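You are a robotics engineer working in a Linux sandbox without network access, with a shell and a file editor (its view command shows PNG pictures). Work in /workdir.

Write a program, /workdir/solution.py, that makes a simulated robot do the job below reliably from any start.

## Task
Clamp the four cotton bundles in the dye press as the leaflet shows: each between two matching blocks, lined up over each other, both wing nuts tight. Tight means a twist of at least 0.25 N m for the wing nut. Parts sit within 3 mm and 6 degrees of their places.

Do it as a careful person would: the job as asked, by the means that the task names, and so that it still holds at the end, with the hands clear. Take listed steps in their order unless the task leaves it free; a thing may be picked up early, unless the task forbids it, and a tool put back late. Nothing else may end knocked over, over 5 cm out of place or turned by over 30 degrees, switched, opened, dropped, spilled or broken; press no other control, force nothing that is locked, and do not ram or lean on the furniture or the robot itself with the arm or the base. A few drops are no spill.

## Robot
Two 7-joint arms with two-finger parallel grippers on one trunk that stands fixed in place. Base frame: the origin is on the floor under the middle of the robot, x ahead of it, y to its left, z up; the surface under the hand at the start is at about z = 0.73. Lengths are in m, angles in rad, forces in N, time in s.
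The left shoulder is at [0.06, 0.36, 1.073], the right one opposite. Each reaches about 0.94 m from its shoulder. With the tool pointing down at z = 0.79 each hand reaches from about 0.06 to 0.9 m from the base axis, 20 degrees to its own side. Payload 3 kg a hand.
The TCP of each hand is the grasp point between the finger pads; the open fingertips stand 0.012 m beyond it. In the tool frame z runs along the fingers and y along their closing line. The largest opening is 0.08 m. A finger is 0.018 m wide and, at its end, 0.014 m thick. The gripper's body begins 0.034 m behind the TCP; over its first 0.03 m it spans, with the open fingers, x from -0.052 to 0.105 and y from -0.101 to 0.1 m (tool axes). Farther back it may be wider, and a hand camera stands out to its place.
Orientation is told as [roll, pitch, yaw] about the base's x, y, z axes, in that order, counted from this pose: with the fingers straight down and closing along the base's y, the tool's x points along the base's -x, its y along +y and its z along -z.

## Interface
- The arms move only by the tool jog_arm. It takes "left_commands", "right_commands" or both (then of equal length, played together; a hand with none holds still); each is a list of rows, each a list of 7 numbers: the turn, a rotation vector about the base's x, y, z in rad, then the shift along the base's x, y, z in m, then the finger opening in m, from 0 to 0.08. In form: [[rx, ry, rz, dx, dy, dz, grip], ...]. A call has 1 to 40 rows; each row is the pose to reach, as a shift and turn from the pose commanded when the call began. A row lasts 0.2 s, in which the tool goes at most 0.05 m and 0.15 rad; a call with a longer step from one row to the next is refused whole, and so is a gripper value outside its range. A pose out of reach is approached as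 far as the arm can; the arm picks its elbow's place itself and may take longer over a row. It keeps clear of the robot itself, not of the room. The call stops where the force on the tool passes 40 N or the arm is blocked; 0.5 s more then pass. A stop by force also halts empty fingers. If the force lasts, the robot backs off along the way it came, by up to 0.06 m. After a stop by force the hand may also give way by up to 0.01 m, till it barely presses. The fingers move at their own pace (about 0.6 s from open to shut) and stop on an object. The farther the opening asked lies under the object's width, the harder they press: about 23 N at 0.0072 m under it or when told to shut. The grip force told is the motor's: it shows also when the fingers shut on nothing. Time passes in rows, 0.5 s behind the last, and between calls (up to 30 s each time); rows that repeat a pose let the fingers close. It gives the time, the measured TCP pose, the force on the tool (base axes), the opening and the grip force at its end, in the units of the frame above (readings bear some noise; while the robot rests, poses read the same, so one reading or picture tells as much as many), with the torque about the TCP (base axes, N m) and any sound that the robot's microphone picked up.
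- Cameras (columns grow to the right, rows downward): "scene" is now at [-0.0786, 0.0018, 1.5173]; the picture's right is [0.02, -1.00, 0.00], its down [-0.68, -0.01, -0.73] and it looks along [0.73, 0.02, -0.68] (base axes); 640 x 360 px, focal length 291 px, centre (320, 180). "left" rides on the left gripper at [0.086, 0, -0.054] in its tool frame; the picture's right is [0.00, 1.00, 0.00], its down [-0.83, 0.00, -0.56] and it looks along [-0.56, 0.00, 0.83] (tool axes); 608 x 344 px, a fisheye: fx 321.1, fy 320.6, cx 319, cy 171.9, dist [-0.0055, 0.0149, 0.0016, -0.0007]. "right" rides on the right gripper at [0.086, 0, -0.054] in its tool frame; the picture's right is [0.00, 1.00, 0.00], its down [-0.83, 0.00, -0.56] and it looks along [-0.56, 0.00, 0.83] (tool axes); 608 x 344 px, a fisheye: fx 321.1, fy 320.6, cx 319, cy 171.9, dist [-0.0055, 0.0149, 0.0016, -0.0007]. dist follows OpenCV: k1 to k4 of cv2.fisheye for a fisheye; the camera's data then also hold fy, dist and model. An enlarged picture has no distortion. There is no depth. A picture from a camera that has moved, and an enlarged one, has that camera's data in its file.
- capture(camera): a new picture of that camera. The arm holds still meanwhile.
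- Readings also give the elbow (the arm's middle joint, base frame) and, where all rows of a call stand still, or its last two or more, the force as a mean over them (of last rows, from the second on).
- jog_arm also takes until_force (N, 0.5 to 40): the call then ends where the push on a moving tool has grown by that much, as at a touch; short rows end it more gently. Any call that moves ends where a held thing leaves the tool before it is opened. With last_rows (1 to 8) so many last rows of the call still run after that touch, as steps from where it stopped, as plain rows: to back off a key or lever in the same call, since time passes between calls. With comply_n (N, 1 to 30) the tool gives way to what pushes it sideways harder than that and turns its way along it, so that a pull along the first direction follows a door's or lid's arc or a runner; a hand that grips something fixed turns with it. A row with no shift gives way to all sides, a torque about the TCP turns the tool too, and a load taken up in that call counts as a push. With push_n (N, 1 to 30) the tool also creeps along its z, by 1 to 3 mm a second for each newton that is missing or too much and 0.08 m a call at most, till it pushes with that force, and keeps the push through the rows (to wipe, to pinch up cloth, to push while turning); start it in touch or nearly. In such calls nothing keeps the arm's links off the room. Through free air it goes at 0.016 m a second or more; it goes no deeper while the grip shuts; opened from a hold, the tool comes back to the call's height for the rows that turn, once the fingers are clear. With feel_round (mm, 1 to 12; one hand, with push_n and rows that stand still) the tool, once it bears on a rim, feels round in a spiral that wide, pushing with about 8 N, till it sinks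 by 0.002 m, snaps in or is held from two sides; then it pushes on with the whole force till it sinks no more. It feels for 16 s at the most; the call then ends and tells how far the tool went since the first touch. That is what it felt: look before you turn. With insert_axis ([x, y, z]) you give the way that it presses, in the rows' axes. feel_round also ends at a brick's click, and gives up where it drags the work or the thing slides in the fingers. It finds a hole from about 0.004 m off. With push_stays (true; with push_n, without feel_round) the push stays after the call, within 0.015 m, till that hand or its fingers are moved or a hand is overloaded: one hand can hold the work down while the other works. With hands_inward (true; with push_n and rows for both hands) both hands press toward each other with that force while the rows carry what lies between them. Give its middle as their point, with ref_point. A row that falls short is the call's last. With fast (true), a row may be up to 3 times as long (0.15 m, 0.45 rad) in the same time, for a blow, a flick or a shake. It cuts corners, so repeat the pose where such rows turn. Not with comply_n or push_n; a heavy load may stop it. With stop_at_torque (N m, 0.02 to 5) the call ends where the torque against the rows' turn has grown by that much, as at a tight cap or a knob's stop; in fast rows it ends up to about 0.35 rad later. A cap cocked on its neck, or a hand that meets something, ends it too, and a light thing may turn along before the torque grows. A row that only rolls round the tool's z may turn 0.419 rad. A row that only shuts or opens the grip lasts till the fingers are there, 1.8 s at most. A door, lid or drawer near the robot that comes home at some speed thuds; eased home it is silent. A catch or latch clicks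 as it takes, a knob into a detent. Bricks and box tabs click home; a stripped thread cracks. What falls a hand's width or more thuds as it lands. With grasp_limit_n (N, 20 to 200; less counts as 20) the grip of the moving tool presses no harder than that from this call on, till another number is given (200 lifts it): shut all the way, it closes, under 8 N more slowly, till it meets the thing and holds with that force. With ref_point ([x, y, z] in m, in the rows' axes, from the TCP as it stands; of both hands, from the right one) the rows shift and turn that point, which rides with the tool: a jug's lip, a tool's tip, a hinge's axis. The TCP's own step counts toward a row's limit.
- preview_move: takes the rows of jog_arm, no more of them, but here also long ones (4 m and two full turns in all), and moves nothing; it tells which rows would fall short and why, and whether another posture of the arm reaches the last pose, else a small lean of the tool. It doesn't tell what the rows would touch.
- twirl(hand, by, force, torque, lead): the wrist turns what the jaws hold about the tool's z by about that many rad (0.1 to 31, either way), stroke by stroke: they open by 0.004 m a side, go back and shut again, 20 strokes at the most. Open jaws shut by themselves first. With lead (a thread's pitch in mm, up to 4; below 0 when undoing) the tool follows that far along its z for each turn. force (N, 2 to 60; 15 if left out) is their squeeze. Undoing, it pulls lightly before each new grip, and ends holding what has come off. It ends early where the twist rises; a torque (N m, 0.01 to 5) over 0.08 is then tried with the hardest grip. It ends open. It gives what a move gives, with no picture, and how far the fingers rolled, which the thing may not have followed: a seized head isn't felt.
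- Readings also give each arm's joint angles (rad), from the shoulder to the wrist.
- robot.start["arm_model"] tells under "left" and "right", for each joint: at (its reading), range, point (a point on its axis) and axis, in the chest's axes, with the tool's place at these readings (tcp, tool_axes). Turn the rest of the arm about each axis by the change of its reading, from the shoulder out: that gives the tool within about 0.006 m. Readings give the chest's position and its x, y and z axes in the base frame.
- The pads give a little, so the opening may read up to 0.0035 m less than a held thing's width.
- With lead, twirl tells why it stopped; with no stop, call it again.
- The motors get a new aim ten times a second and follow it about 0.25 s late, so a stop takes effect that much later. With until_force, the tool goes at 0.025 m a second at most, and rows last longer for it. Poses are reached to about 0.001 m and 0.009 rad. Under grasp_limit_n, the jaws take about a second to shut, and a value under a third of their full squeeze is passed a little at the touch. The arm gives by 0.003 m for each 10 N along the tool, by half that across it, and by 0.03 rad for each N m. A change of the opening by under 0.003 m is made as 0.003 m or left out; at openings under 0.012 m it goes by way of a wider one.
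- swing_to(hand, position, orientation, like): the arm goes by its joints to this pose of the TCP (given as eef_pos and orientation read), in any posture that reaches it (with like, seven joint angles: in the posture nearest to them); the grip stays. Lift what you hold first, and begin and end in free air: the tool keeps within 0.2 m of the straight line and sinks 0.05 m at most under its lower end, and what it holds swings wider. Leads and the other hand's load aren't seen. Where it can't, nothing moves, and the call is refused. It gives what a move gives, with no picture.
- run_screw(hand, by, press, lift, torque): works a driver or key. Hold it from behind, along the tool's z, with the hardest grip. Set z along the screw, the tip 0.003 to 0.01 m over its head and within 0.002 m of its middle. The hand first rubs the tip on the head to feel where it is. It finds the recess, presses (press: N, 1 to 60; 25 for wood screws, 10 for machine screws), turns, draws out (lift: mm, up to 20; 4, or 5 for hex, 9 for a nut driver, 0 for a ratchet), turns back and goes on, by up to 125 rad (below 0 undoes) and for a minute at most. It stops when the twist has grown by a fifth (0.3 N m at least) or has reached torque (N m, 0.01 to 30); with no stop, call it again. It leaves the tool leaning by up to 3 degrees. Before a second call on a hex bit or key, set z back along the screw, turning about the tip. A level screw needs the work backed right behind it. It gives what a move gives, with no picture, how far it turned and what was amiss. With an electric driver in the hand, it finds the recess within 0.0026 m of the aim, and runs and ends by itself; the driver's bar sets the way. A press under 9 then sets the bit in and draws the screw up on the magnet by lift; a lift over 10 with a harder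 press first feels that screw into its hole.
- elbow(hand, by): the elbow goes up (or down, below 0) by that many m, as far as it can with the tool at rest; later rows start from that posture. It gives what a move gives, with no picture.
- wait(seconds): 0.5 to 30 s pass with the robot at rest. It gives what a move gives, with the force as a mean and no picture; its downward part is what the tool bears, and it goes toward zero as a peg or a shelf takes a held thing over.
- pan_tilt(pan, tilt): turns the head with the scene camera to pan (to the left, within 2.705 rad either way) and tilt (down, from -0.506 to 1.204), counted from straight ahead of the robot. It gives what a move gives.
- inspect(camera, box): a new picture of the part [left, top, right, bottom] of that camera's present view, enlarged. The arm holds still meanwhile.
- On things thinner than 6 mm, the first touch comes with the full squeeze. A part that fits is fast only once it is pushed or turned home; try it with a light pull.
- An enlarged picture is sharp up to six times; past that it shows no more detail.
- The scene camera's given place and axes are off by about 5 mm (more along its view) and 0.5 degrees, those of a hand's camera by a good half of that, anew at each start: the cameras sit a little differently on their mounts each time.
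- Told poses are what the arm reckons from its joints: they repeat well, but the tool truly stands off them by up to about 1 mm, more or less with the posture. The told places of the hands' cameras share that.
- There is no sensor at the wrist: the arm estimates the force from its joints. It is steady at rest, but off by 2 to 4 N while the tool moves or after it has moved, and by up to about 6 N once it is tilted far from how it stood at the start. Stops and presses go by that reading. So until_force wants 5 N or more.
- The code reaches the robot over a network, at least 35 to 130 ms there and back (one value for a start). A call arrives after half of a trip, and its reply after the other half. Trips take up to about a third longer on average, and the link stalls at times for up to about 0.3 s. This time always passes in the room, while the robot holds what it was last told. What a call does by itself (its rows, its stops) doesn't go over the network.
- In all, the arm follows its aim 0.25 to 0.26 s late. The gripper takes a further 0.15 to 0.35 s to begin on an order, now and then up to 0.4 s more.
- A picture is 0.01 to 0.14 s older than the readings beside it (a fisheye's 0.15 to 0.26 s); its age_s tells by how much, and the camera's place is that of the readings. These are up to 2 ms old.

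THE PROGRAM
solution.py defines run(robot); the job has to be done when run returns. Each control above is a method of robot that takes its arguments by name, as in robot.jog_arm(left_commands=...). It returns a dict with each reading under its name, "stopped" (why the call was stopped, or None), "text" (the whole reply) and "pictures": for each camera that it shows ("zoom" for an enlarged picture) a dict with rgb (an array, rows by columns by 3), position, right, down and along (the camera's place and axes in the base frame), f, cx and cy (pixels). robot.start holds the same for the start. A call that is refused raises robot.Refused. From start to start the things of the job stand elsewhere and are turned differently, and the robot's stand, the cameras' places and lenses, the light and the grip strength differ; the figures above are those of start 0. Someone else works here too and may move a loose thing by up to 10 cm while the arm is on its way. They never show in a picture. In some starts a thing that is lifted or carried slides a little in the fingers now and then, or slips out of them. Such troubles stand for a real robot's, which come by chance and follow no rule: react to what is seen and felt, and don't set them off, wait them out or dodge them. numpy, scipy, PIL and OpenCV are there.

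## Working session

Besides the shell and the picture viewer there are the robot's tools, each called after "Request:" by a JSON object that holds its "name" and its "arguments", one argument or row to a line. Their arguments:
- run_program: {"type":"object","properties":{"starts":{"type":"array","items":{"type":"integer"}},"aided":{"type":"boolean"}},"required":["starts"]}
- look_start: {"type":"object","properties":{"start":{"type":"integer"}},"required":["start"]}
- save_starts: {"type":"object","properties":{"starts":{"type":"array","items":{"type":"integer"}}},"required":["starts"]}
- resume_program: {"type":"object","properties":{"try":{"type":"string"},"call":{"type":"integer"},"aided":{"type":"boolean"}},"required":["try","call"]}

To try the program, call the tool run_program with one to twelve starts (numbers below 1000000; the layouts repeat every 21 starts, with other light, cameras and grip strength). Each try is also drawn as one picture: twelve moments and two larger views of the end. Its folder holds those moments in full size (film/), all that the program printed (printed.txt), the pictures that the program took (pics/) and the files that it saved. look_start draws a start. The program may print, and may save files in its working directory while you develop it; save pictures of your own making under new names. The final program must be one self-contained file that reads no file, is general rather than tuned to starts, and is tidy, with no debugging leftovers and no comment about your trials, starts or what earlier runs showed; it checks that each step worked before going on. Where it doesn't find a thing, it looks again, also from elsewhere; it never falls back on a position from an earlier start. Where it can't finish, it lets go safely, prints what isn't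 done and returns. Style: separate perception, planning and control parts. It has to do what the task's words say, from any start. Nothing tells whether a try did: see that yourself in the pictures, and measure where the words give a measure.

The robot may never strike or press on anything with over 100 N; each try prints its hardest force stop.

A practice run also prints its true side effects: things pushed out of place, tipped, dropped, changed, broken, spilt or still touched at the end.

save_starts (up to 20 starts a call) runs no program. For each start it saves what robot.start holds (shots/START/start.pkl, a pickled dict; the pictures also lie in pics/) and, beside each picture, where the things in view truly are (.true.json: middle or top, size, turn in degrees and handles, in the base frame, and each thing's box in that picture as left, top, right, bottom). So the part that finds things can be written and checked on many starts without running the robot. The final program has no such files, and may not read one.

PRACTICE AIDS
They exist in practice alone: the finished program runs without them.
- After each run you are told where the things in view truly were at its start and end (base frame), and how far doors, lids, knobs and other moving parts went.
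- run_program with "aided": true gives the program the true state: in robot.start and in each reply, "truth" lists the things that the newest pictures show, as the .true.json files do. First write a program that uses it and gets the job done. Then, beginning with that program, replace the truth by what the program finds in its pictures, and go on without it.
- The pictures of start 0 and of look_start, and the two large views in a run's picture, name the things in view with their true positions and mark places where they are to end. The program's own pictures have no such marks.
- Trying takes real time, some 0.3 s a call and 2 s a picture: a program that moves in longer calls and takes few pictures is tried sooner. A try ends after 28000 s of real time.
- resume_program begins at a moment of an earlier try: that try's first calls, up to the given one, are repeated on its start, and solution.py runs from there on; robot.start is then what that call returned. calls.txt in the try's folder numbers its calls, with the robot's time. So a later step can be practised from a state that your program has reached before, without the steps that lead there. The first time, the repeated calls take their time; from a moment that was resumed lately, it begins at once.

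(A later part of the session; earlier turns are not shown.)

```bash
cd /workdir && ls && wc -l src/*.py && cat build.sh && cat dev/t_full.py
```

```text
build.sh
dev
pics
runs
shots
solution.py
src
start0
   235 src/00_head.py
   330 src/10_parts.py
   579 src/20_perception.py
   530 src/30_planning.py
   158 src/40_control.py
   382 src/50_job.py
  2214 total
#!/bin/bash
cd /workdir
if [ -n "$1" ]; then cat src/*.py dev/rec.py "$@" > solution.py; else cat src/*.py | grep -v '^ *log(' > solution.py; fi
python3 -c "import solution"
MOST_SETBACKS=2
```

```bash
cd /workdir && cat src/00_head.py src/10_parts.py
```

```text
"""Clamp four cotton bundles in the dye press, in the order of its leaflet.

The file has five parts: geometry and the models of the parts, perception (pictures to poses),
planning (poses to grips, paths and places), control (arm moves) and the job that joins them.
Poses are 4 x 4 matrices in the robot's base frame; a part's origin is the middle of its underside.
"""
from collections import Counter
from contextlib import suppress
from dataclasses import dataclass, field, replace
from functools import cache
from itertools import product
from typing import NamedTuple

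import cv2
import numpy as np
from numpy.linalg import inv, norm
from scipy.optimize import least_squares
from scipy.spatial.transform import Rotation


class Trouble(Exception):
    """A step didn't go as planned; after a new look it can be tried again."""


# ======================================================================================
# Geometry
# ======================================================================================

EYE = np.eye(4)
UP = np.array([0.0, 0.0, 1.0])
DOWN = np.diag([-1.0, 1.0, -1.0, 1.0])  # the tool's axes with its fingers down, at yaw 0


def pose(position=(0, 0, 0), yaw=0.0, turn=None):
    """A pose from a position and either a yaw or a rotation vector."""
    result = np.eye(4)
    result[:3, :3] = cv2.Rodrigues(np.array([0, 0, yaw] if turn is None else turn, float))[0]
    result[:3, 3] = position
    return result


def apply(frame, points):
    return np.asarray(points) @ frame[:3, :3].T + frame[:3, 3]


def moved(frame, change):
    """The pose after a shift and a turn about its own origin, both in the outer axes."""
    result = pose(turn=change[3:6]) @ frame
    result[:3, 3] = frame[:3, 3] + change[:3]
    return result


def swivelled(frame, angles):
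    return [moved(frame, (0, 0, 0, 0, 0, angle)) for angle in angles]


def swung(frame, centre, angle):
    """The pose after a turn about the upright line through the centre."""
    return pose(centre, angle) @ pose(-centre) @ frame


def raised(frame, height):
    return pose(UP * height) @ frame


def at_height(frame, z):
    return raised(frame, z - frame[2, 3])


def turn_of(frame):
    return Rotation.from_matrix(frame[:3, :3]).as_rotvec()


def yaw_of(frame):
    return np.arctan2(frame[1, 0] - frame[0, 1], frame[0, 0] + frame[1, 1])


def tilt_of(frame):
    return np.arccos(np.clip(frame[2, 2], -1, 1))


def levelled(frame):
    return pose(frame[:3, 3], yaw_of(frame))


def wrap(angle, period=2 * np.pi):
    return (angle + period / 2) % period - period / 2


def unit(vectors):
    return vectors / np.maximum(norm(vectors, axis=-1, keepdims=True), 1e-12)


def heading(angle):
    return np.stack([np.cos(angle), np.sin(angle)], -1)


def rectangle(length, width):
    return np.array([[1, -1], [1, 1], [-1, 1], [-1, -1]]) * [length / 2, width / 2]


def polygon(radius, corners):
    return radius * heading(np.arange(corners) * 2 * np.pi / corners)


def cut_triangle(to_side, to_corner):
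    """A triangle with its corners cut off; one cut corner points along y."""
    normals = heading(np.radians(-90 + 60 * np.arange(7)))
    offsets = np.array([to_side, to_corner] * 4)
    return np.array([np.linalg.solve(normals[i:i + 2], offsets[i:i + 2]) for i in range(6)])


def outward(outline):
    """The outer normals of an outline that runs counterclockwise."""
    return unit(np.roll(outline, -1, 0) - outline)[:, ::-1] * [1, -1]


def grown(outline, margin):
    after, before = outward(outline), np.roll(outward(outline), 1, 0)
    return outline + margin * (after + before) / (1 + (after * before).sum(1, keepdims=True))


def with_z(points, z):
    points = np.asarray(points, float)
    return np.concatenate([points, np.full(points.shape[:-1] + (1,), z)], -1)


def grid(*axes):
    return np.stack(np.meshgrid(*axes, indexing="ij"), -1).reshape(-1, len(axes))


def box_gap(points, half_sizes):
    """Distance of points from a box about the origin; below 0 inside it."""
    over = np.abs(points) - half_sizes
    return norm(np.maximum(over, 0), axis=-1) + np.minimum(over.max(-1), 0)


def hull(points):
    return cv2.convexHull(np.array(points, np.float32)[:, :2].copy())[:, 0].astype(float)


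def outline_gaps(points, outline):
    """How far each point is from a convex outline, seen from above; 0 inside it."""
    sides, ways = np.roll(outline, -1, 0) - outline, points[:, None, :2] - outline
    along = np.clip((ways * sides).sum(2) / (sides ** 2).sum(1), 0, 1)
    return norm(ways - along[..., None] * sides, axis=2).min(1) * ((ways * outward(outline)).sum(2) > 0).any(1)


class Shape:
    """A body made of convex prisms, with sample points along the edges that a camera can see."""

    def __init__(self, step, fuzz=0.0002, is_round=False):
        self.step, self.fuzz = step, fuzz  # between samples; how far real edges stray from them
        self.is_round = is_round
        self.solids, self.corners = [], []
        self.points, self.tangents = np.zeros((0, 3)), np.zeros((0, 3))
        self.faces, self.sharp = np.zeros((0, 2, 3)), np.zeros(0, bool)

    def edge(self, start, end, faces, sharp=True, frame=EYE):
        count = max(1, round(norm(end - start) / self.step))
        along = (np.arange(count)[:, None] + 0.5) / count
        turn = frame[:3, :3].T
        self.points = np.r_[self.points, apply(frame, start + along * (end - start))]
        self.tangents = np.r_[self.tangents, [unit(end - start) @ turn] * count]
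        self.faces = np.r_[self.faces, [np.array(faces) @ turn] * count]
        self.sharp = np.r_[self.sharp, [sharp] * count]
        return self

    def prism(self, outline, low, high, frame=EYE, edges=True, ends=True, rounding=0.0):
        """Rounded edges show only against the background, and that much farther in."""
        outline, low, high = grown(outline, -rounding), low + rounding, high - rounding
        under, over, sides = with_z(outline, low), with_z(outline, high), with_z(outward(outline), 0)
        for i in range(len(outline) if edges else 0):
            j = (i + 1) % len(outline)
            if ends:
                self.edge(under[i], under[j], (sides[i], -UP), not rounding, frame)
                self.edge(over[i], over[j], (sides[i], UP), not rounding, frame)
            self.edge(under[j], over[j], (sides[i], sides[j]), not rounding and sides[i] @ sides[j] < 0.85, frame)
        planes = np.r_[np.c_[sides, -(sides * under).sum(1)], [[0, 0, 1, -high], [0, 0, -1, low]]]
        self.solids.append(planes @ inv(frame))
        self.corners.append(apply(frame, np.r_[under, over]))
        return self

    def box(self, x, y, z):
        """A plain box between the given limits; it only hides and blocks things."""
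        outline = rectangle(abs(x[1] - x[0]), abs(y[1] - y[0])) + [np.mean(x), np.mean(y)]
        return self.prism(outline, *z, edges=False)

    def rim(self, outline, z, face=UP):
        corners = with_z(outline, z)
        for start, end in zip(corners, np.roll(corners, -1, 0)):
            self.edge(start, end, (face, face))
        return self

    def join(self, other, frame):
        turn = frame[:3, :3].T
        self.solids += [planes @ inv(frame) for planes in other.solids]
        self.corners += [apply(frame, corners) for corners in other.corners]
        self.points = np.r_[self.points, apply(frame, other.points)]
        self.tangents = np.r_[self.tangents, other.tangents @ turn]
        self.faces, self.sharp = np.r_[self.faces, other.faces @ turn], np.r_[self.sharp, other.sharp]
        return self

    def gap(self, points):
        """A lower bound on how far the nearest of the points is from the body."""
        planes = np.concatenate(self.solids)
        firsts = np.cumsum([0] + [len(solid) for solid in self.solids[:-1]])
        return np.maximum.reduceat(planes[:, :3] @ points.T + planes[:, 3:], firsts).min()

    def hides(self, points, eye, margin):
        """Which points lie behind the body, grown by that much, as seen from the eye."""
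        hidden = np.zeros(len(points), bool)
        for planes in self.solids:
            start = points @ planes[:, :3].T + planes[:, 3] - margin
            end = planes[:, :3] @ eye + planes[:, 3] - margin
            cross = start / np.where(start == end, 1e-12, start - end)
            enter = np.where(start > 0, np.where(end > 0, 2, cross), 0).max(1)
            leave = np.where((start <= 0) & (end > 0), cross, 1).min(1)
            hidden |= enter < leave
        return hidden

    def visible(self, eye):
        """Indices of the edge samples that show from the eye."""
        facing = (self.faces @ (eye - self.points)[:, :, None])[:, :, 0] > 0
        shown = np.flatnonzero(np.where(self.sharp, facing.any(1), facing[:, 0] != facing[:, 1]))
        return shown[~self.hides(self.points[shown], eye, -0.0002)]


def joined(bodies):
    whole = Shape(0)
    for shape, frame in bodies:
        whole.join(shape, frame)
    return whole


# ======================================================================================
# Models of the parts and of the hand
# ======================================================================================

TABLE_Z = 0.73
MAT_THICKNESS = 0.009
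MAT_Z = TABLE_Z + MAT_THICKNESS
MAT_SIZE = np.array([0.36, 0.90])
WORK_SIZE = MAT_SIZE + [0, 0.24]  # the mat and a strip of the table on either side

BASE_SIZE = np.array([0.26, 0.09])
BASE_TOP = 0.026
ROD_X, ROD_TOP, ROD_RADIUS = 0.108, 0.157, 0.004
POCKET_X, POCKET_DEPTH, POCKET_PLAY = 0.042, 0.005, 0.0008
THREAD_PITCH = 0.00125
HUB_HEIGHT, HUB_RADIUS = 0.011, 0.0085
HUB_FLAT = np.pi / 8  # the fingers settle on a nut's hub at this angle off square to its wings
WING = np.array([[0.007, 0.0019], [0.0158, 0.0051], [0.0208, 0.019], [0.015, 0.0218], [0.0075, 0.0109]])
WING_TIP = WING[2]
ON_SIDE = pose(turn=(np.pi / 2, 0, 0))
NUT_ROLLS = (0, -0.29, 0.29)  # a nut on its side may roll till a wing touches down

HANDS = ("left", "right")
SIDE = {"left": 1, "right": -1}
FINGER_TIP, FINGER_WIDTH = 0.012, 0.018
MAX_OPENING = 0.08
CAMERA_AT = np.array([0.086, 0.0, -0.054])


@dataclass(eq=False)
class Grip:
    tool: np.ndarray  # the tool's pose in the part's frame
    width: float
    is_firm: bool = True  # good enough to fit the part into the press, not just to move it


@dataclass(eq=False)
class Kind:
    name: str
    shape: Shape
    outline: np.ndarray
    height: float
    folds: int  # in how many turns about its axis it looks the same
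    grips: list
    lying: np.ndarray = None  # its pose when it lies on its side
    tipping: np.ndarray = None  # a pose from which it tips upright when it is let go

    @property
    def radius(self):
        return norm(self.outline, axis=1).max()

    def turns(self):
        return [pose(yaw=2 * np.pi * k / self.folds) for k in range(self.folds)]


def top_grips(width, tips_at, yaws=(0,), aside=0.0, back=0.0):
    """Grips from above, at yaw 0 across the part's y, the fingertips that far over its underside."""
    return [Grip(pose((0, aside, tips_at + FINGER_TIP), yaw) @ DOWN @ pose((-back, 0, 0)), width) for yaw in yaws]


def leaning(grips, lean=0.38):
    """The same grips leant both ways about their closing line, to reach farther or past an obstacle."""
    height = 0.0007 + FINGER_TIP * np.cos(lean) + FINGER_WIDTH / 2 * np.sin(lean)
    return [Grip(at_height(grip.tool @ pose(turn=(0, way * lean, 0)) @ pose((0, 0, -0.007)), height), grip.width, False)
            for grip in grips for way in (-1, 1)]


def side_grips(width, spot, axis_height, yaws=(np.pi / 2, -np.pi / 2)):
    """Grips on a part that lies on its side, at that spot of its axis; at yaw 0 they close along it."""
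    return [Grip(pose(UP * spot) @ inv(ON_SIDE) @ grip.tool, width, False)
            for grip in top_grips(width, 0.0003 - axis_height, yaws)]


def on_edge(foot, lean, height):
    """The pose of a part that leans over the edge of its foot."""
    return pose((0, -foot, height), turn=(lean, 0, 0)) @ pose((0, foot, 0))


def is_on_side(frame):
    return abs(tilt_of(frame) - np.pi / 2) < 0.35


def unrolled(frame):
    """A part that lies on its side, turned about its own axis till its x is level."""
    return frame @ pose(yaw=wrap(-np.arctan2(frame[2, 0], frame[2, 1]), np.pi) * is_on_side(frame))


def block_kind(name, outline, folds):
    low, high = outline[:, 1].min(), outline[:, 1].max()
    deep, shallow = (top_grips(high - low, tips_at, (0, np.pi)[:1 + folds % 2], aside=(high + low) / 2)
                     for tips_at in (0.002, POCKET_DEPTH + 0.0008))
    shape = Shape(0.002, fuzz=0.00025, is_round=folds > 6).prism(outline, 0, 0.014, rounding=0.0002)
    return Kind(name, shape, outline, 0.014, folds, deep + shallow + leaning(deep))


def board_kind(name, height, pockets):
    outline = rectangle(0.26, 0.056)
    shape = Shape(0.003).prism(outline, 0, height)
    for rim in pockets + [polygon(0.0047, 12) + [x, 0] for x in (-ROD_X, ROD_X)]:
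        shape.rim(rim, height)
    return Kind(name, shape, outline, height, 1 if pockets else 2, top_grips(0.056, 0.002, (0, np.pi), back=0.010))


def rod_shape(low, step, corners):
    """A rod from that height up to its chamfered tip."""
    shape = Shape(step, is_round=True).prism(polygon(ROD_RADIUS, corners), low, ROD_TOP - 0.0015, ends=False)
    return shape.rim(polygon(0.003, corners), ROD_TOP)


def base_kind():
    outline = rectangle(*BASE_SIZE)
    shape = Shape(0.003).prism(outline, 0.008, BASE_TOP - 0.0002).prism(outline, 0, 0.008, edges=False)
    shape.rim(polygon(0.024 + POCKET_PLAY / np.cos(np.pi / 6), 6) + [POCKET_X, 0], BASE_TOP)
    shape.rim(cut_triangle(0.0162 + POCKET_PLAY, 0.024 + POCKET_PLAY) - [POCKET_X, 0], BASE_TOP)
    for x in (-ROD_X, ROD_X):
        shape.join(rod_shape(BASE_TOP, 0.006, 12), pose((x, 0, 0)))
    return Kind("press base", shape, outline, BASE_TOP, 1, [])


def washer_kind():
    outline = polygon(0.013, 40)
    shape = Shape(0.0015, is_round=True).prism(outline, 0, 0.008).rim(polygon(0.0045, 20), 0.008)
    grips = top_grips(0.026, 0.0006)
    grips += leaning(grips) + side_grips(0.026, 0.004, 0.01)
    return Kind("washer", shape, outline, 0.008, 24, grips, pose((0, 0.004, 0.013)) @ ON_SIDE, on_edge(0.013, 0.9, 0.002))


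def nut_kind():
    bore = polygon(0.0044, 12)
    shape = Shape(0.0015).prism(polygon(HUB_RADIUS, 28), 0, HUB_HEIGHT)
    shape.rim(bore, HUB_HEIGHT).rim(bore, 0, -UP)
    for yaw in (0, np.pi):
        shape.prism(WING, -0.0017, 0.0017, pose(yaw=yaw) @ ON_SIDE)
    outline = rectangle(2 * WING_TIP[0], 2 * HUB_RADIUS)
    grips = top_grips(2 * HUB_RADIUS, 0.001, (-HUB_FLAT, HUB_FLAT))
    grips += [replace(grip, is_firm=False) for grip in top_grips(2 * WING_TIP[0], 0.009, (np.pi / 2,))]
    grips += leaning(grips[:2]) + side_grips(2 * WING_TIP[0], WING_TIP[1] + 0.001, 0.0078)
    grips += side_grips(0.0145, 0.0075, 0.0078, (0, np.pi))
    lying = pose((0, HUB_HEIGHT, 0.0078)) @ ON_SIDE
    return Kind("wing nut", shape, outline, WING[:, 1].max(), 2, grips, lying, on_edge(HUB_RADIUS, 0.57, 0.008))


def bundle_kind():
    outline = rectangle(0.056, 0.056)
    shape = Shape(0.002, fuzz=0.0005).prism(outline, 0, 0.0184, rounding=0.0003)
    grips = top_grips(0.056, 0.004)
    return Kind("cotton bundle", shape, outline, 0.019, 4, grips + leaning(grips))


TRIANGLE = block_kind("triangle block", cut_triangle(0.0162, 0.024), 3)
HEXAGON = block_kind("hexagon block", polygon(0.024, 6), 6)
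SQUARE = block_kind("square block", rectangle(0.038, 0.038), 4)
ROUND = block_kind("round block", polygon(0.021, 48), 24)
BLOCKS = (TRIANGLE, HEXAGON, SQUARE, ROUND)
BOARD = board_kind("middle board", 0.012, [rectangle(*[0.038 + 2 * POCKET_PLAY] * 2) + [POCKET_X, 0],
                                           polygon(0.021 + POCKET_PLAY, 40) - [POCKET_X, 0]])
BAR = board_kind("clamp bar", 0.014, [])
BASE, BUNDLE, WASHER, NUT = base_kind(), bundle_kind(), washer_kind(), nut_kind()
MAT = Shape(0.01).prism(rectangle(*MAT_SIZE), -MAT_THICKNESS, 0, edges=False).rim(rectangle(*MAT_SIZE), 0)
ROD_TIP = rod_shape(ROD_TOP - 0.011, 0.0007, 28)
TABLE = Shape(0).box((-1, 1), (-1, 1), (-0.1, -MAT_THICKNESS))
BACKDROP = joined([(Shape(0).box((0, 1), (-1, 1), (0, 1)), pose((0.2, 0, 0), turn=(0, 0.35, 0)))])  # the leaflet's room
PLANKS = (BOARD, BAR)
ON_RODS = (BOARD, BAR, WASHER, NUT)


@dataclass(eq=False)
class Part:
    kind: Kind
    pose: np.ndarray

    @property
    def body(self):
        return self.kind.shape, self.pose

    @property
    def middle(self):
        return apply(self.pose, UP * self.kind.height / 2)

    @property
    def bottom(self):
        return apply(self.pose, self.kind.shape.points)[:, 2].min()

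    @property
    def top(self):
        return apply(self.pose, self.kind.shape.points)[:, 2].max()

    @property
    def footprint(self):
        return hull(apply(self.pose, np.concatenate(self.kind.shape.corners)))

    def gap(self, outline):
        return outline_gaps(apply(self.pose, self.kind.shape.points[::3]), outline).min()


@dataclass(eq=False)
class Load(Part):
    """A part in the fingers. Its pose, and the pose that the camera made of it, are in the tool's frame."""
    seeming: np.ndarray = None
    taken_at: np.ndarray = None  # the tool's pose when it gripped the part

    def tool_for(self, goal, height):
        """The tool pose that brings the part that high over the goal."""
        return raised(goal @ inv(self.pose), height)


def leaflet():
    """The parts in the leaflet's order, each with its place in the frame of the press base."""
    steps, z = [], BASE_TOP
    for blocks, cover in (((TRIANGLE, HEXAGON), BOARD), ((ROUND, SQUARE), BAR)):
        z -= POCKET_DEPTH
        for pair in (blocks, (BUNDLE, BUNDLE), blocks):
            steps += [Part(kind, pose((x, 0, z))) for kind, x in zip(pair, (-POCKET_X, POCKET_X))]
            z += pair[0].height
        steps.append(Part(cover, pose((0, 0, z))))
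        z += cover.height
    for kind in (WASHER, NUT):
        steps += [Part(kind, pose((x, 0, z))) for x in (-ROD_X, ROD_X)]
        z += kind.height
    return steps


STEPS = leaflet()


def past_mat(mat, points):
    """How far points lie beyond the edge of the mat; below 0 on it."""
    return box_gap(apply(inv(mat), points)[..., :2], MAT_SIZE / 2)


@cache
def press_shape(steps):
    return joined([(BASE.shape, EYE)] + [step.body for step in steps])


@dataclass
class Bench:
    """What is known of the things on the table."""
    mat: np.ndarray = None
    press: np.ndarray = None
    stack: list = field(default_factory=list)  # the steps that are done
    loose: list = field(default_factory=list)

    @property
    def to_do(self):
        return [step for step in STEPS if step not in self.stack]

    @property
    def missing(self):
        """How many parts of each kind are neither in the press nor known to lie about."""
        if self.press is None:
            return Counter([BASE])
        return Counter(step.kind for step in self.to_do) - Counter(part.kind for part in self.loose)

    @property
    def tops(self):
        """The steps that are done and that no later one covers."""
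        def covers(upper, lower):
            way = (upper.pose - lower.pose)[:3, 3]
            return way[2] > 0 and abs(way[0]) < upper.kind.radius

        return [step for step in self.stack if not any(covers(other, step) for other in self.stack)]

    @property
    def base(self):
        return Part(BASE, self.press)

    @property
    def press_body(self):
        return press_shape(tuple(self.stack)), self.press

    def placed(self, step):
        return Part(step.kind, self.press @ step.pose)

    def add(self, part):
        if part.kind is BASE:
            self.press = part.pose
        elif all(norm(part.middle - other.middle) > 0.015 for other in self.loose + list(map(self.placed, self.stack))):
            self.loose.append(part)

    def without(self, *parts):
        return replace(self, loose=[part for part in self.loose if part not in parts],
                       stack=[step for step in self.stack if step not in parts])

    def bodies(self):
        return [self.press_body] + [part.body for part in self.loose] if self.press is not None else []

    def surroundings(self):
        return joined([(shape, self.mat) for shape in (TABLE, MAT, BACKDROP)] + self.bodies())


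def finger_boxes(opening):
    """Limits along the tool's x, y and z of boxes that enclose the fingers."""
    sections = (((-0.009, 0.009), (0, 0.0148), (-0.006, FINGER_TIP)),
                ((-0.010, 0.010), (0.007, 0.021), (-0.016, -0.006)),
                ((-0.011, 0.011), (0.007, 0.027), (-0.036, -0.016)))
    return [(x, side * (opening / 2 + np.array(y)), z) for side in (-1, 1) for x, y, z in sections]


HAND_BOXES = (((-0.023, 0.023), (-0.102, 0.102), (-0.064, -0.034)),   # palm
              ((-0.033, 0.033), (-0.104, 0.104), (-0.105, -0.064)),   # gripper body
              ((-0.054, -0.023), (-0.040, 0.040), (-0.105, -0.034)),  # bracket
              ((0.068, 0.105), (-0.020, 0.020), (-0.100, -0.034)),    # camera
              ((0.020, 0.080), (-0.012, 0.012), (-0.110, -0.062)),    # camera arm
              ((-0.048, 0.090), (-0.050, 0.050), (-0.165, -0.105)),   # flange
              ((-0.060, 0.130), (-0.130, 0.130), (-0.270, -0.165)))   # wrist


def hand_shape(opening):
    """The parts of the hand that hide things from a camera."""
    shape = Shape(0.001)
    for limits in finger_boxes(opening) + list(HAND_BOXES[:3]):
        shape.box(*limits)
    return shape


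def pad_shape(opening):
    """The edges of the finger pads that show in the hand's own camera."""
    shape = Shape(0.001)
    front = [[0.00875, 0.003, 0.0102], [0.00875, 0.0095, 0.0102], [0.00875, 0.0095, -0.00545],
             [0.00875, 0.003, -0.00545]]
    top = [[0.00875, 0.0081, -0.0058], [-0.0076, 0.0079, -0.006], [-0.0076, 0.003, -0.006]]
    for side in (-1, 1):
        for line in (front, top):
            corners = (np.array(line) + [0, opening / 2, 0]) * [1, side, 1]
            for start, end in zip(corners, corners[1:]):
                shape.edge(start, end, [unit(CAMERA_AT)] * 2)
    return shape
```

```bash
cd /workdir && sed -n 1,330p src/20_perception.py
```

```text
# ======================================================================================
# Perception
# ======================================================================================

def camera_pose(picture):
    axes = np.stack([picture["right"], picture["down"], picture["along"]], 1)
    return pose(picture["position"], turn=Rotation.from_matrix(axes).as_rotvec())


def sample(image, pixels):
    return cv2.remap(image, pixels.astype(np.float32), None, cv2.INTER_LINEAR,
                     borderMode=cv2.BORDER_REPLICATE)


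class View:
    """A picture without distortion, its camera's pose and the bodies that stand before the lens."""

    def __init__(self, picture, frame, hiders=(), tool=None):
        self.rgb = cv2.GaussianBlur(picture["rgb"].astype(np.float32), (0, 0), 0.8)
        self.size = np.array(self.rgb.shape[1::-1])
        self.focal = picture["f"]
        self.centre = np.array([picture["cx"], picture["cy"]]) - 0.5
        self.pose, self.eye = frame, frame[:3, 3]
        self.hiders, self.tool = list(hiders), tool
        self._edge_maps, self._blurred = {}, {1: self.rgb}

    def project(self, points):
        local = (points - self.eye) @ self.pose[:3, :3]
        return self.centre + self.focal * local[..., :2] / np.maximum(local[..., 2:], 1e-3)

    def shows(self, points):
        pixels = self.project(points)
        return ((pixels > 3) & (pixels < self.size - 4)).all(-1)

    def along_rays(self, points, z):
        """Where the lines of sight through the points meet the level z."""
        rays = points - self.eye
        return self.eye + rays * (z - self.eye[2]) / np.minimum(rays[..., 2:], -1e-3)

    def on_level(self, pixels, z):
        return self.along_rays(apply(self.pose, with_z((pixels - self.centre) / self.focal, 1)), z)

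    def pixel_size(self, points):
        return max(np.median((points - self.eye) @ self.pose[:3, 2]), 0.02) / self.focal

    def outline(self, shape, frame, hiders):
        """The edge samples of a body that show here: their indices, pixels and normals."""
        shown = shape.visible(apply(inv(frame), self.eye))
        points = apply(frame, shape.points[shown])
        clear = self.shows(points)
        for other, place in self.hiders + list(hiders):
            back = inv(place)
            clear[clear] = ~other.hides(apply(back, points[clear]), apply(back, self.eye), 0.001)
        shown, points = shown[clear], points[clear]
        pixels = self.project(points)
        along = unit(self.project(points + 1e-4 * shape.tangents[shown] @ frame[:3, :3].T) - pixels)
        return shown, pixels, along[:, ::-1] * [-1, 1]

    def edge_maps(self, shrink):
        """How clearly the shrunk picture has an edge at each pixel, for eight directions."""
        if shrink not in self._edge_maps:
            small = cv2.resize(self.rgb, None, fx=1 / shrink, fy=1 / shrink, interpolation=cv2.INTER_AREA)
            across, down = (cv2.Sobel(small, -1, *order, scale=1 / 8) for order in ((1, 0), (0, 1)))
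            light = cv2.blur(small.mean(2), (3, 3)) + 25
            slopes = np.array([norm(c * across + s * down, axis=2) / light
                               for c, s in heading(np.arange(8) * np.pi / 8).astype(np.float32)])
            slopes = np.maximum(slopes - np.roll(slopes, 4, 0), 0)
            self._edge_maps[shrink] = np.array([cv2.GaussianBlur(s / (s + 0.08), (0, 0), 0.7) for s in slopes])
        return self._edge_maps[shrink]

    def nearest_edges(self, pixels, normals, reach, coarse):
        """For each pixel the way along its normal to the likeliest edge; nan where there is none."""
        if coarse not in self._blurred:
            self._blurred[coarse] = cv2.GaussianBlur(self.rgb, (0, 0), 0.8 * np.sqrt(coarse ** 2 - 1))
        image, normals, reach = self._blurred[coarse], normals * coarse, max(2.5, reach / coarse)
        ways = np.arange(-np.ceil(reach) - 1.5, np.ceil(reach) + 1.6, 0.5)
        lines = pixels[:, None] + ways[:, None] * normals[:, None]
        sideways = (normals[:, ::-1] * [1, -1])[:, None]
        colours = sum(sample(image, lines + k * sideways) for k in (-2, -1, 0, 1, 2)) / 5
        slope = norm(colours[:, 4:] - colours[:, :-4], axis=2) / 2
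        before, here, after = slope[:, :-2], slope[:, 1:-1], slope[:, 2:]
        contrast = here / (colours[:, 3:-3].mean(2) + 25)
        merit = (contrast / (contrast + 0.08) * np.exp(-1.4 * (ways[3:-3] / reach) ** 2)
                 * ((here > before) & (here >= after) & (contrast > 0.025)))
        best = np.arange(len(pixels)), merit.argmax(1)
        fine = 0.25 * (before - after)[best] / np.minimum((before - 2 * here + after)[best], -1e-9)
        return np.where(merit[best] > 0, coarse * (ways[3:-3][best[1]] + fine), np.nan)


@dataclass
class Fit:
    """A body's pose, how many of its edge samples could show and how many lie on edges."""
    pose: np.ndarray
    shown: int
    met: int

    @property
    def support(self):
        return self.met / max(self.shown, 25)

    @property
    def evidence(self):
        return self.met - 0.55 * self.shown


def adjust(scene, spread, reaches, start=0.0):
    """Find the numbers for which the edges of a scene lie best on the edges in its pictures.

    scene(numbers) lists (view, shape, pose, hiders); spread tells how far from 0 each number may
    be expected. Edges are sought within each of the reaches in turn. Gives the numbers and the fits.
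    """
    spread = np.maximum(spread, 1e-7)
    numbers = np.zeros(len(spread)) + start
    for reach in reaches:
        matches = []
        for view, shape, frame, hiders in scene(numbers):
            shown, pixels, normals = view.outline(shape, frame, hiders)
            points, ways, size = shape.points[shown], np.zeros(0), 1.0
            if len(shown):
                size = view.pixel_size(apply(frame, points))
                ways = view.nearest_edges(pixels, normals, reach / size, max(1, int(shape.fuzz / size)))
            found = ~np.isnan(ways)
            targets = pixels[found] + ways[found, None] * normals[found]
            matches.append((points[found], targets, normals[found] / max(0.6, shape.fuzz / size), len(shown)))

        def misses(values):
            return [((view.project(apply(frame, points)) - targets) * normals).sum(1)
                    for (view, _, frame, _), (points, targets, normals, _) in zip(scene(values), matches)]

        miss = np.concatenate(misses(numbers))
        slopes = np.stack([np.concatenate(misses(numbers + 1e-6 * axis)) - miss
                           for axis in np.eye(len(numbers))], 1) / 1e-6
        shares = np.concatenate([np.full(len(m[0]), min(1, 80 / max(m[3], 1))) for m in matches])
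        change = np.zeros(len(numbers))
        for slack in np.geomspace(max(1.0, reach / 0.0004), 1, 6):
            weights = shares / (1 + ((miss + slopes @ change) / slack) ** 2)
            change = -np.linalg.solve(slopes.T @ (weights[:, None] * slopes) + np.diag(spread ** -2.0),
                                      slopes.T @ (weights * miss) + numbers / spread ** 2)
        numbers = numbers + change
    return numbers, [Fit(sight[2], match[3], int((np.abs(miss) < 2).sum()))
                     for sight, match, miss in zip(scene(numbers), matches, misses(numbers))]


def search(view, shape, guesses, span, hiders=(), axes=EYE[:2, :3]):
    """Slide each guessed pose over the span along two axes; gives them best first."""
    size = view.pixel_size(guesses[0][:3, 3])
    shrink = max(1, round(span / 8 / size))
    maps = view.edge_maps(shrink)
    count = min(10, int(np.ceil(span / size / shrink)))
    shifts = grid(*[np.linspace(-span, span, 2 * count + 1)] * 2) @ axes
    ranked = []
    for guess in guesses:
        shown, _, normals = view.outline(shape, guess, hiders)
        if len(shown) < 12:
            continue
        some = slice(None, None, 1 + len(shown) // 220)
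        directions = np.round(np.arctan2(normals[some, 1], normals[some, 0]) * 8 / np.pi).astype(int) % 8
        pixels = view.project(apply(guess, shape.points[shown[some]]) + shifts[:, None])
        cells = np.clip((pixels + 0.5) / shrink, 0, np.array(maps.shape[:0:-1]) - 1).astype(int)
        scores = maps[directions, cells[..., 1], cells[..., 0]].mean(1)
        ranked.append((scores.max(), pose(shifts[scores.argmax()]) @ guess))
    return [frame for _, frame in sorted(ranked, key=lambda entry: -entry[0])]


# How far a pose may be off its guess: along x, y and z, then about them.
RESTING = (0.005, 0.005, 0, 0, 0, 0.2)
STEADY = (0.0005, 0.0005, 0.0003, 0, 0, 0.001)
LYING = (0.005, 0.005, 0, 0.1, 0.1, 0.2)
ASKEW = (0.005, 0.005, 0.0001, 0.01, 0.01, 0.2)
UNSURE = (0.005, 0.005, 0.003, 0.1, 0.1, 0.2)
ON_THREAD = (0.0002, 0.0002, 0.005, 0.02, 0.02, 0.2)
UNCALIBRATED = (0.01, 0.01, 0.005, 0.01, 0.01, 0.05)


def freedom(frame):
    """The spread of the pose of a part that rests like that."""
    return RESTING if tilt_of(frame) < 0.01 else LYING if is_on_side(frame) else UNSURE


def refine(view, shape, start, reach, spread=RESTING, hiders=()):
    """The fit of a body whose edges are all within reach of where the start pose puts them."""
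    spin = np.r_[0, 0, 0, start[:3, 2]] * shape.is_round

    def scene(change):
        return [(view, shape, moved(start, change - spin * (spin @ change)), hiders)]

    return adjust(scene, spread, (reach, 0.0015, 0.001, 0.0006))[1][0]


def locate(view, shape, guesses, span, spread=RESTING, hiders=(), axes=EYE[:2, :3], tries=2):
    """The best fit of a body near one of the guessed poses."""
    fits = [refine(view, shape, start, max(0.0015, span / 5), spread, hiders)
            for start in search(view, shape, guesses, span, hiders, axes)[:tries]]
    return max(fits, key=lambda fit: fit.support, default=Fit(guesses[0], 100, 0))


def tints(rgb):
    """Log ratios of red and blue to green, which shade leaves much as they are, and log green."""
    logs = np.log(rgb + 6)
    return np.stack([logs[..., 0] - logs[..., 1], logs[..., 2] - logs[..., 1], logs[..., 1]], -1)


def find_mat(view):
    """The pose of the green mat, its x pointing away from the robot; None if it isn't in view."""
    tint = tints(view.rgb)
    green = ((tint[..., 0] < -0.25) & (tint[..., 1] < 0.2)).astype(np.uint8)
    green = cv2.morphologyEx(green, cv2.MORPH_OPEN, np.ones((2, 2), np.uint8))
    count, labels, stats, _ = cv2.connectedComponentsWithStats(green, connectivity=4)
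    if count < 2:
        return None
    pixels = np.argwhere(labels == 1 + stats[1:, cv2.CC_STAT_AREA].argmax())[:, ::-1]
    middle, sides, angle = cv2.minAreaRect(view.on_level(pixels, MAT_Z)[:, :2].astype(np.float32))
    if np.abs(np.sort(sides) / MAT_SIZE - 1).max() > 0.25:
        return None
    return pose((*middle, MAT_Z), wrap(np.radians(angle + 90 * (sides[0] > sides[1])), np.pi))


def resting_poses(kind, spot, bench):
    """The heights and tilts that a part may have about a spot: on the table, on a ledge or across its edge."""
    reach = min(kind.radius, 0.03)
    if past_mat(bench.mat, spot) > reach - 0.012:
        yield pose(UP * TABLE_Z)
    ledges = [(apply(bench.mat, with_z(rectangle(*MAT_SIZE), 0))[:, :2], TABLE_Z, MAT_THICKNESS)]
    if bench.press is not None:
        ledges += [(part.footprint, MAT_Z, part.kind.height) for part in [bench.base, *bench.loose] if part.kind is not NUT]
    for outline, floor, height in ledges:
        overs = ((spot[:2] - outline) * outward(outline)).sum(1)
        hinge = np.cross(UP, with_z(outward(outline)[overs.argmax()], 0))
        if overs.max() < 0.008:
            yield pose(UP * (floor + height))
        for past in (0.15 * reach, 0.6 * reach) if -0.014 < overs.max() < reach + 0.006 else ():
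            tilt = np.arcsin(min(0.8, height / (reach + past)))
            yield pose(UP * (floor + reach * np.sin(tilt)), turn=tilt * hinge)


def attitudes(kind, axis=0.0):
    """The ways in which a part may lie on a level, each at all its yaws; a long part lies along the axis."""
    if kind.radius > 0.1:
        return [swivelled(EYE, axis + np.add.outer((0, np.pi)[:3 - kind.folds], np.arange(-2, 3) * 0.02).ravel())]
    ways = [swivelled(EYE, [0] if kind.shape.is_round else np.arange(0, 2 * np.pi / kind.folds - 0.01, np.pi / 18))]
    if kind.lying is not None:
        ways += [[pose(yaw=yaw) @ kind.lying @ pose(yaw=roll) for yaw in np.arange(30) * np.pi / 15]
                 for roll in (NUT_ROLLS if kind is NUT else [0])]
    return ways


@dataclass
class Blob:
    middle: np.ndarray
    radius: float  # of the largest disc that it holds
    length: float  # of its core
    axis: float


class Clutter:
    """A map, on and around the mat, of what a view shows to be neither mat nor table."""

    CELL = 0.001
    LOW, HIGH = -WORK_SIZE / 2, WORK_SIZE / 2 + [0.012, 0]

    def __init__(self, view, mat):
        self.view, self.mat = view, mat
        axes = [np.arange(low, high, self.CELL) for low, high in zip(self.LOW, self.HIGH)]
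        local = grid(*axes).reshape(len(axes[0]), -1, 2)
        points = apply(mat, with_z(local, 0))
        tint = tints(sample(view.rgb, view.project(points)))
        outside, shown = box_gap(local, MAT_SIZE / 2), view.shows(points)
        on_mat, on_table = shown & (outside < -0.003), shown & (outside > 0.012)
        green = np.median(tint[on_mat], axis=0)
        self.mask = (on_mat & ((tint[..., 0] > green[0] + 0.27) | (tint[..., 2] < green[2] - 1))).astype(np.uint8)
        if on_table.any():
            change = tint - np.median(tint[on_table], axis=0)
            self.mask |= on_table & ((norm(change[..., :2], axis=-1) > 0.12) | (change[..., 2] < -0.9))
        self.mask = cv2.morphologyEx(self.mask, cv2.MORPH_CLOSE, np.ones((3, 3), np.uint8))
        _, labels, stats, _ = cv2.connectedComponentsWithStats(1 - self.mask, connectivity=4)
        self.mask[(stats[:, cv2.CC_STAT_AREA] * self.CELL ** 2 < 0.002)[labels]] = 1
        self.whole = self.mask.copy()
        self.judged = on_mat | on_table
        for body in view.hiders:
            self.erase(body, 0.012)

    def cells(self, points):
        local = apply(inv(self.mat), self.view.along_rays(points, MAT_Z))[..., :2]
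        return np.clip((local - self.LOW) / self.CELL, -9999, 9999)[..., ::-1].round().astype(np.int32)

    def silhouette(self, body):
        shape, frame = body
        image = np.zeros_like(self.mask)
        for corners in shape.corners:
            cv2.fillConvexPoly(image, cv2.convexHull(self.cells(apply(frame, corners))), 1)
        return image

    def bears_out(self, part, unseen=False):
        """Whether the map is filled where the part would show; the given answer if it wouldn't show."""
        inside = (self.silhouette(part.body) > 0) & self.judged
        return self.whole[inside].mean() > (0.15 if part.kind in (WASHER, NUT) else 0.7) if inside.any() else unseen

    def erase(self, body, margin=0.004):
        size = 2 * round(margin / self.CELL) + 1
        self.mask[cv2.dilate(self.silhouette(body), np.ones((size, size), np.uint8)) > 0] = 0

    def blobs(self):
        """What is left on the map, thickest first; the caller erases what it makes out."""
        for _ in range(60):
            depth = cv2.distanceTransform(np.pad(self.mask, 1), cv2.DIST_L2, 5)[1:-1, 1:-1]
            peak = np.unravel_index(depth.argmax(), depth.shape)
            radius = float(depth[peak])
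            if radius * self.CELL < 0.0025:
                return
            labels = cv2.connectedComponents((depth > 0.72 * radius).astype(np.uint8))[1]
            core = labels == labels[peak]
            points = apply(self.mat, with_z(np.argwhere(core) * self.CELL + self.LOW, 0))
            middle = points.mean(0)
            axis = np.linalg.svd((points - middle).T @ (points - middle))[0][:, 0]
            yield Blob(middle, radius * self.CELL, np.ptp(points @ axis), np.arctan2(axis[1], axis[0]))
            if self.mask[peak]:
                self.mask[cv2.distanceTransform((~core).astype(np.uint8), cv2.DIST_L2, 5) < radius] = 0


def likely_kinds(blob):
    if blob.length > 0.13:
        return (BASE,) if blob.radius > 0.042 else PLANKS if blob.radius > 0.022 else ()
    sizes = (((BUNDLE,), 0.023, 0.05), (BLOCKS, 0.014, 0.034), ((WASHER,), 0.003, 0.02), ((NUT,), 0, 0.016))
    return [kind for kinds, least, most in sizes if least < blob.radius < most for kind in kinds]


def is_found(kind, fit):
    return fit.support > (0.6 if kind is BUNDLE else 0.68)
```

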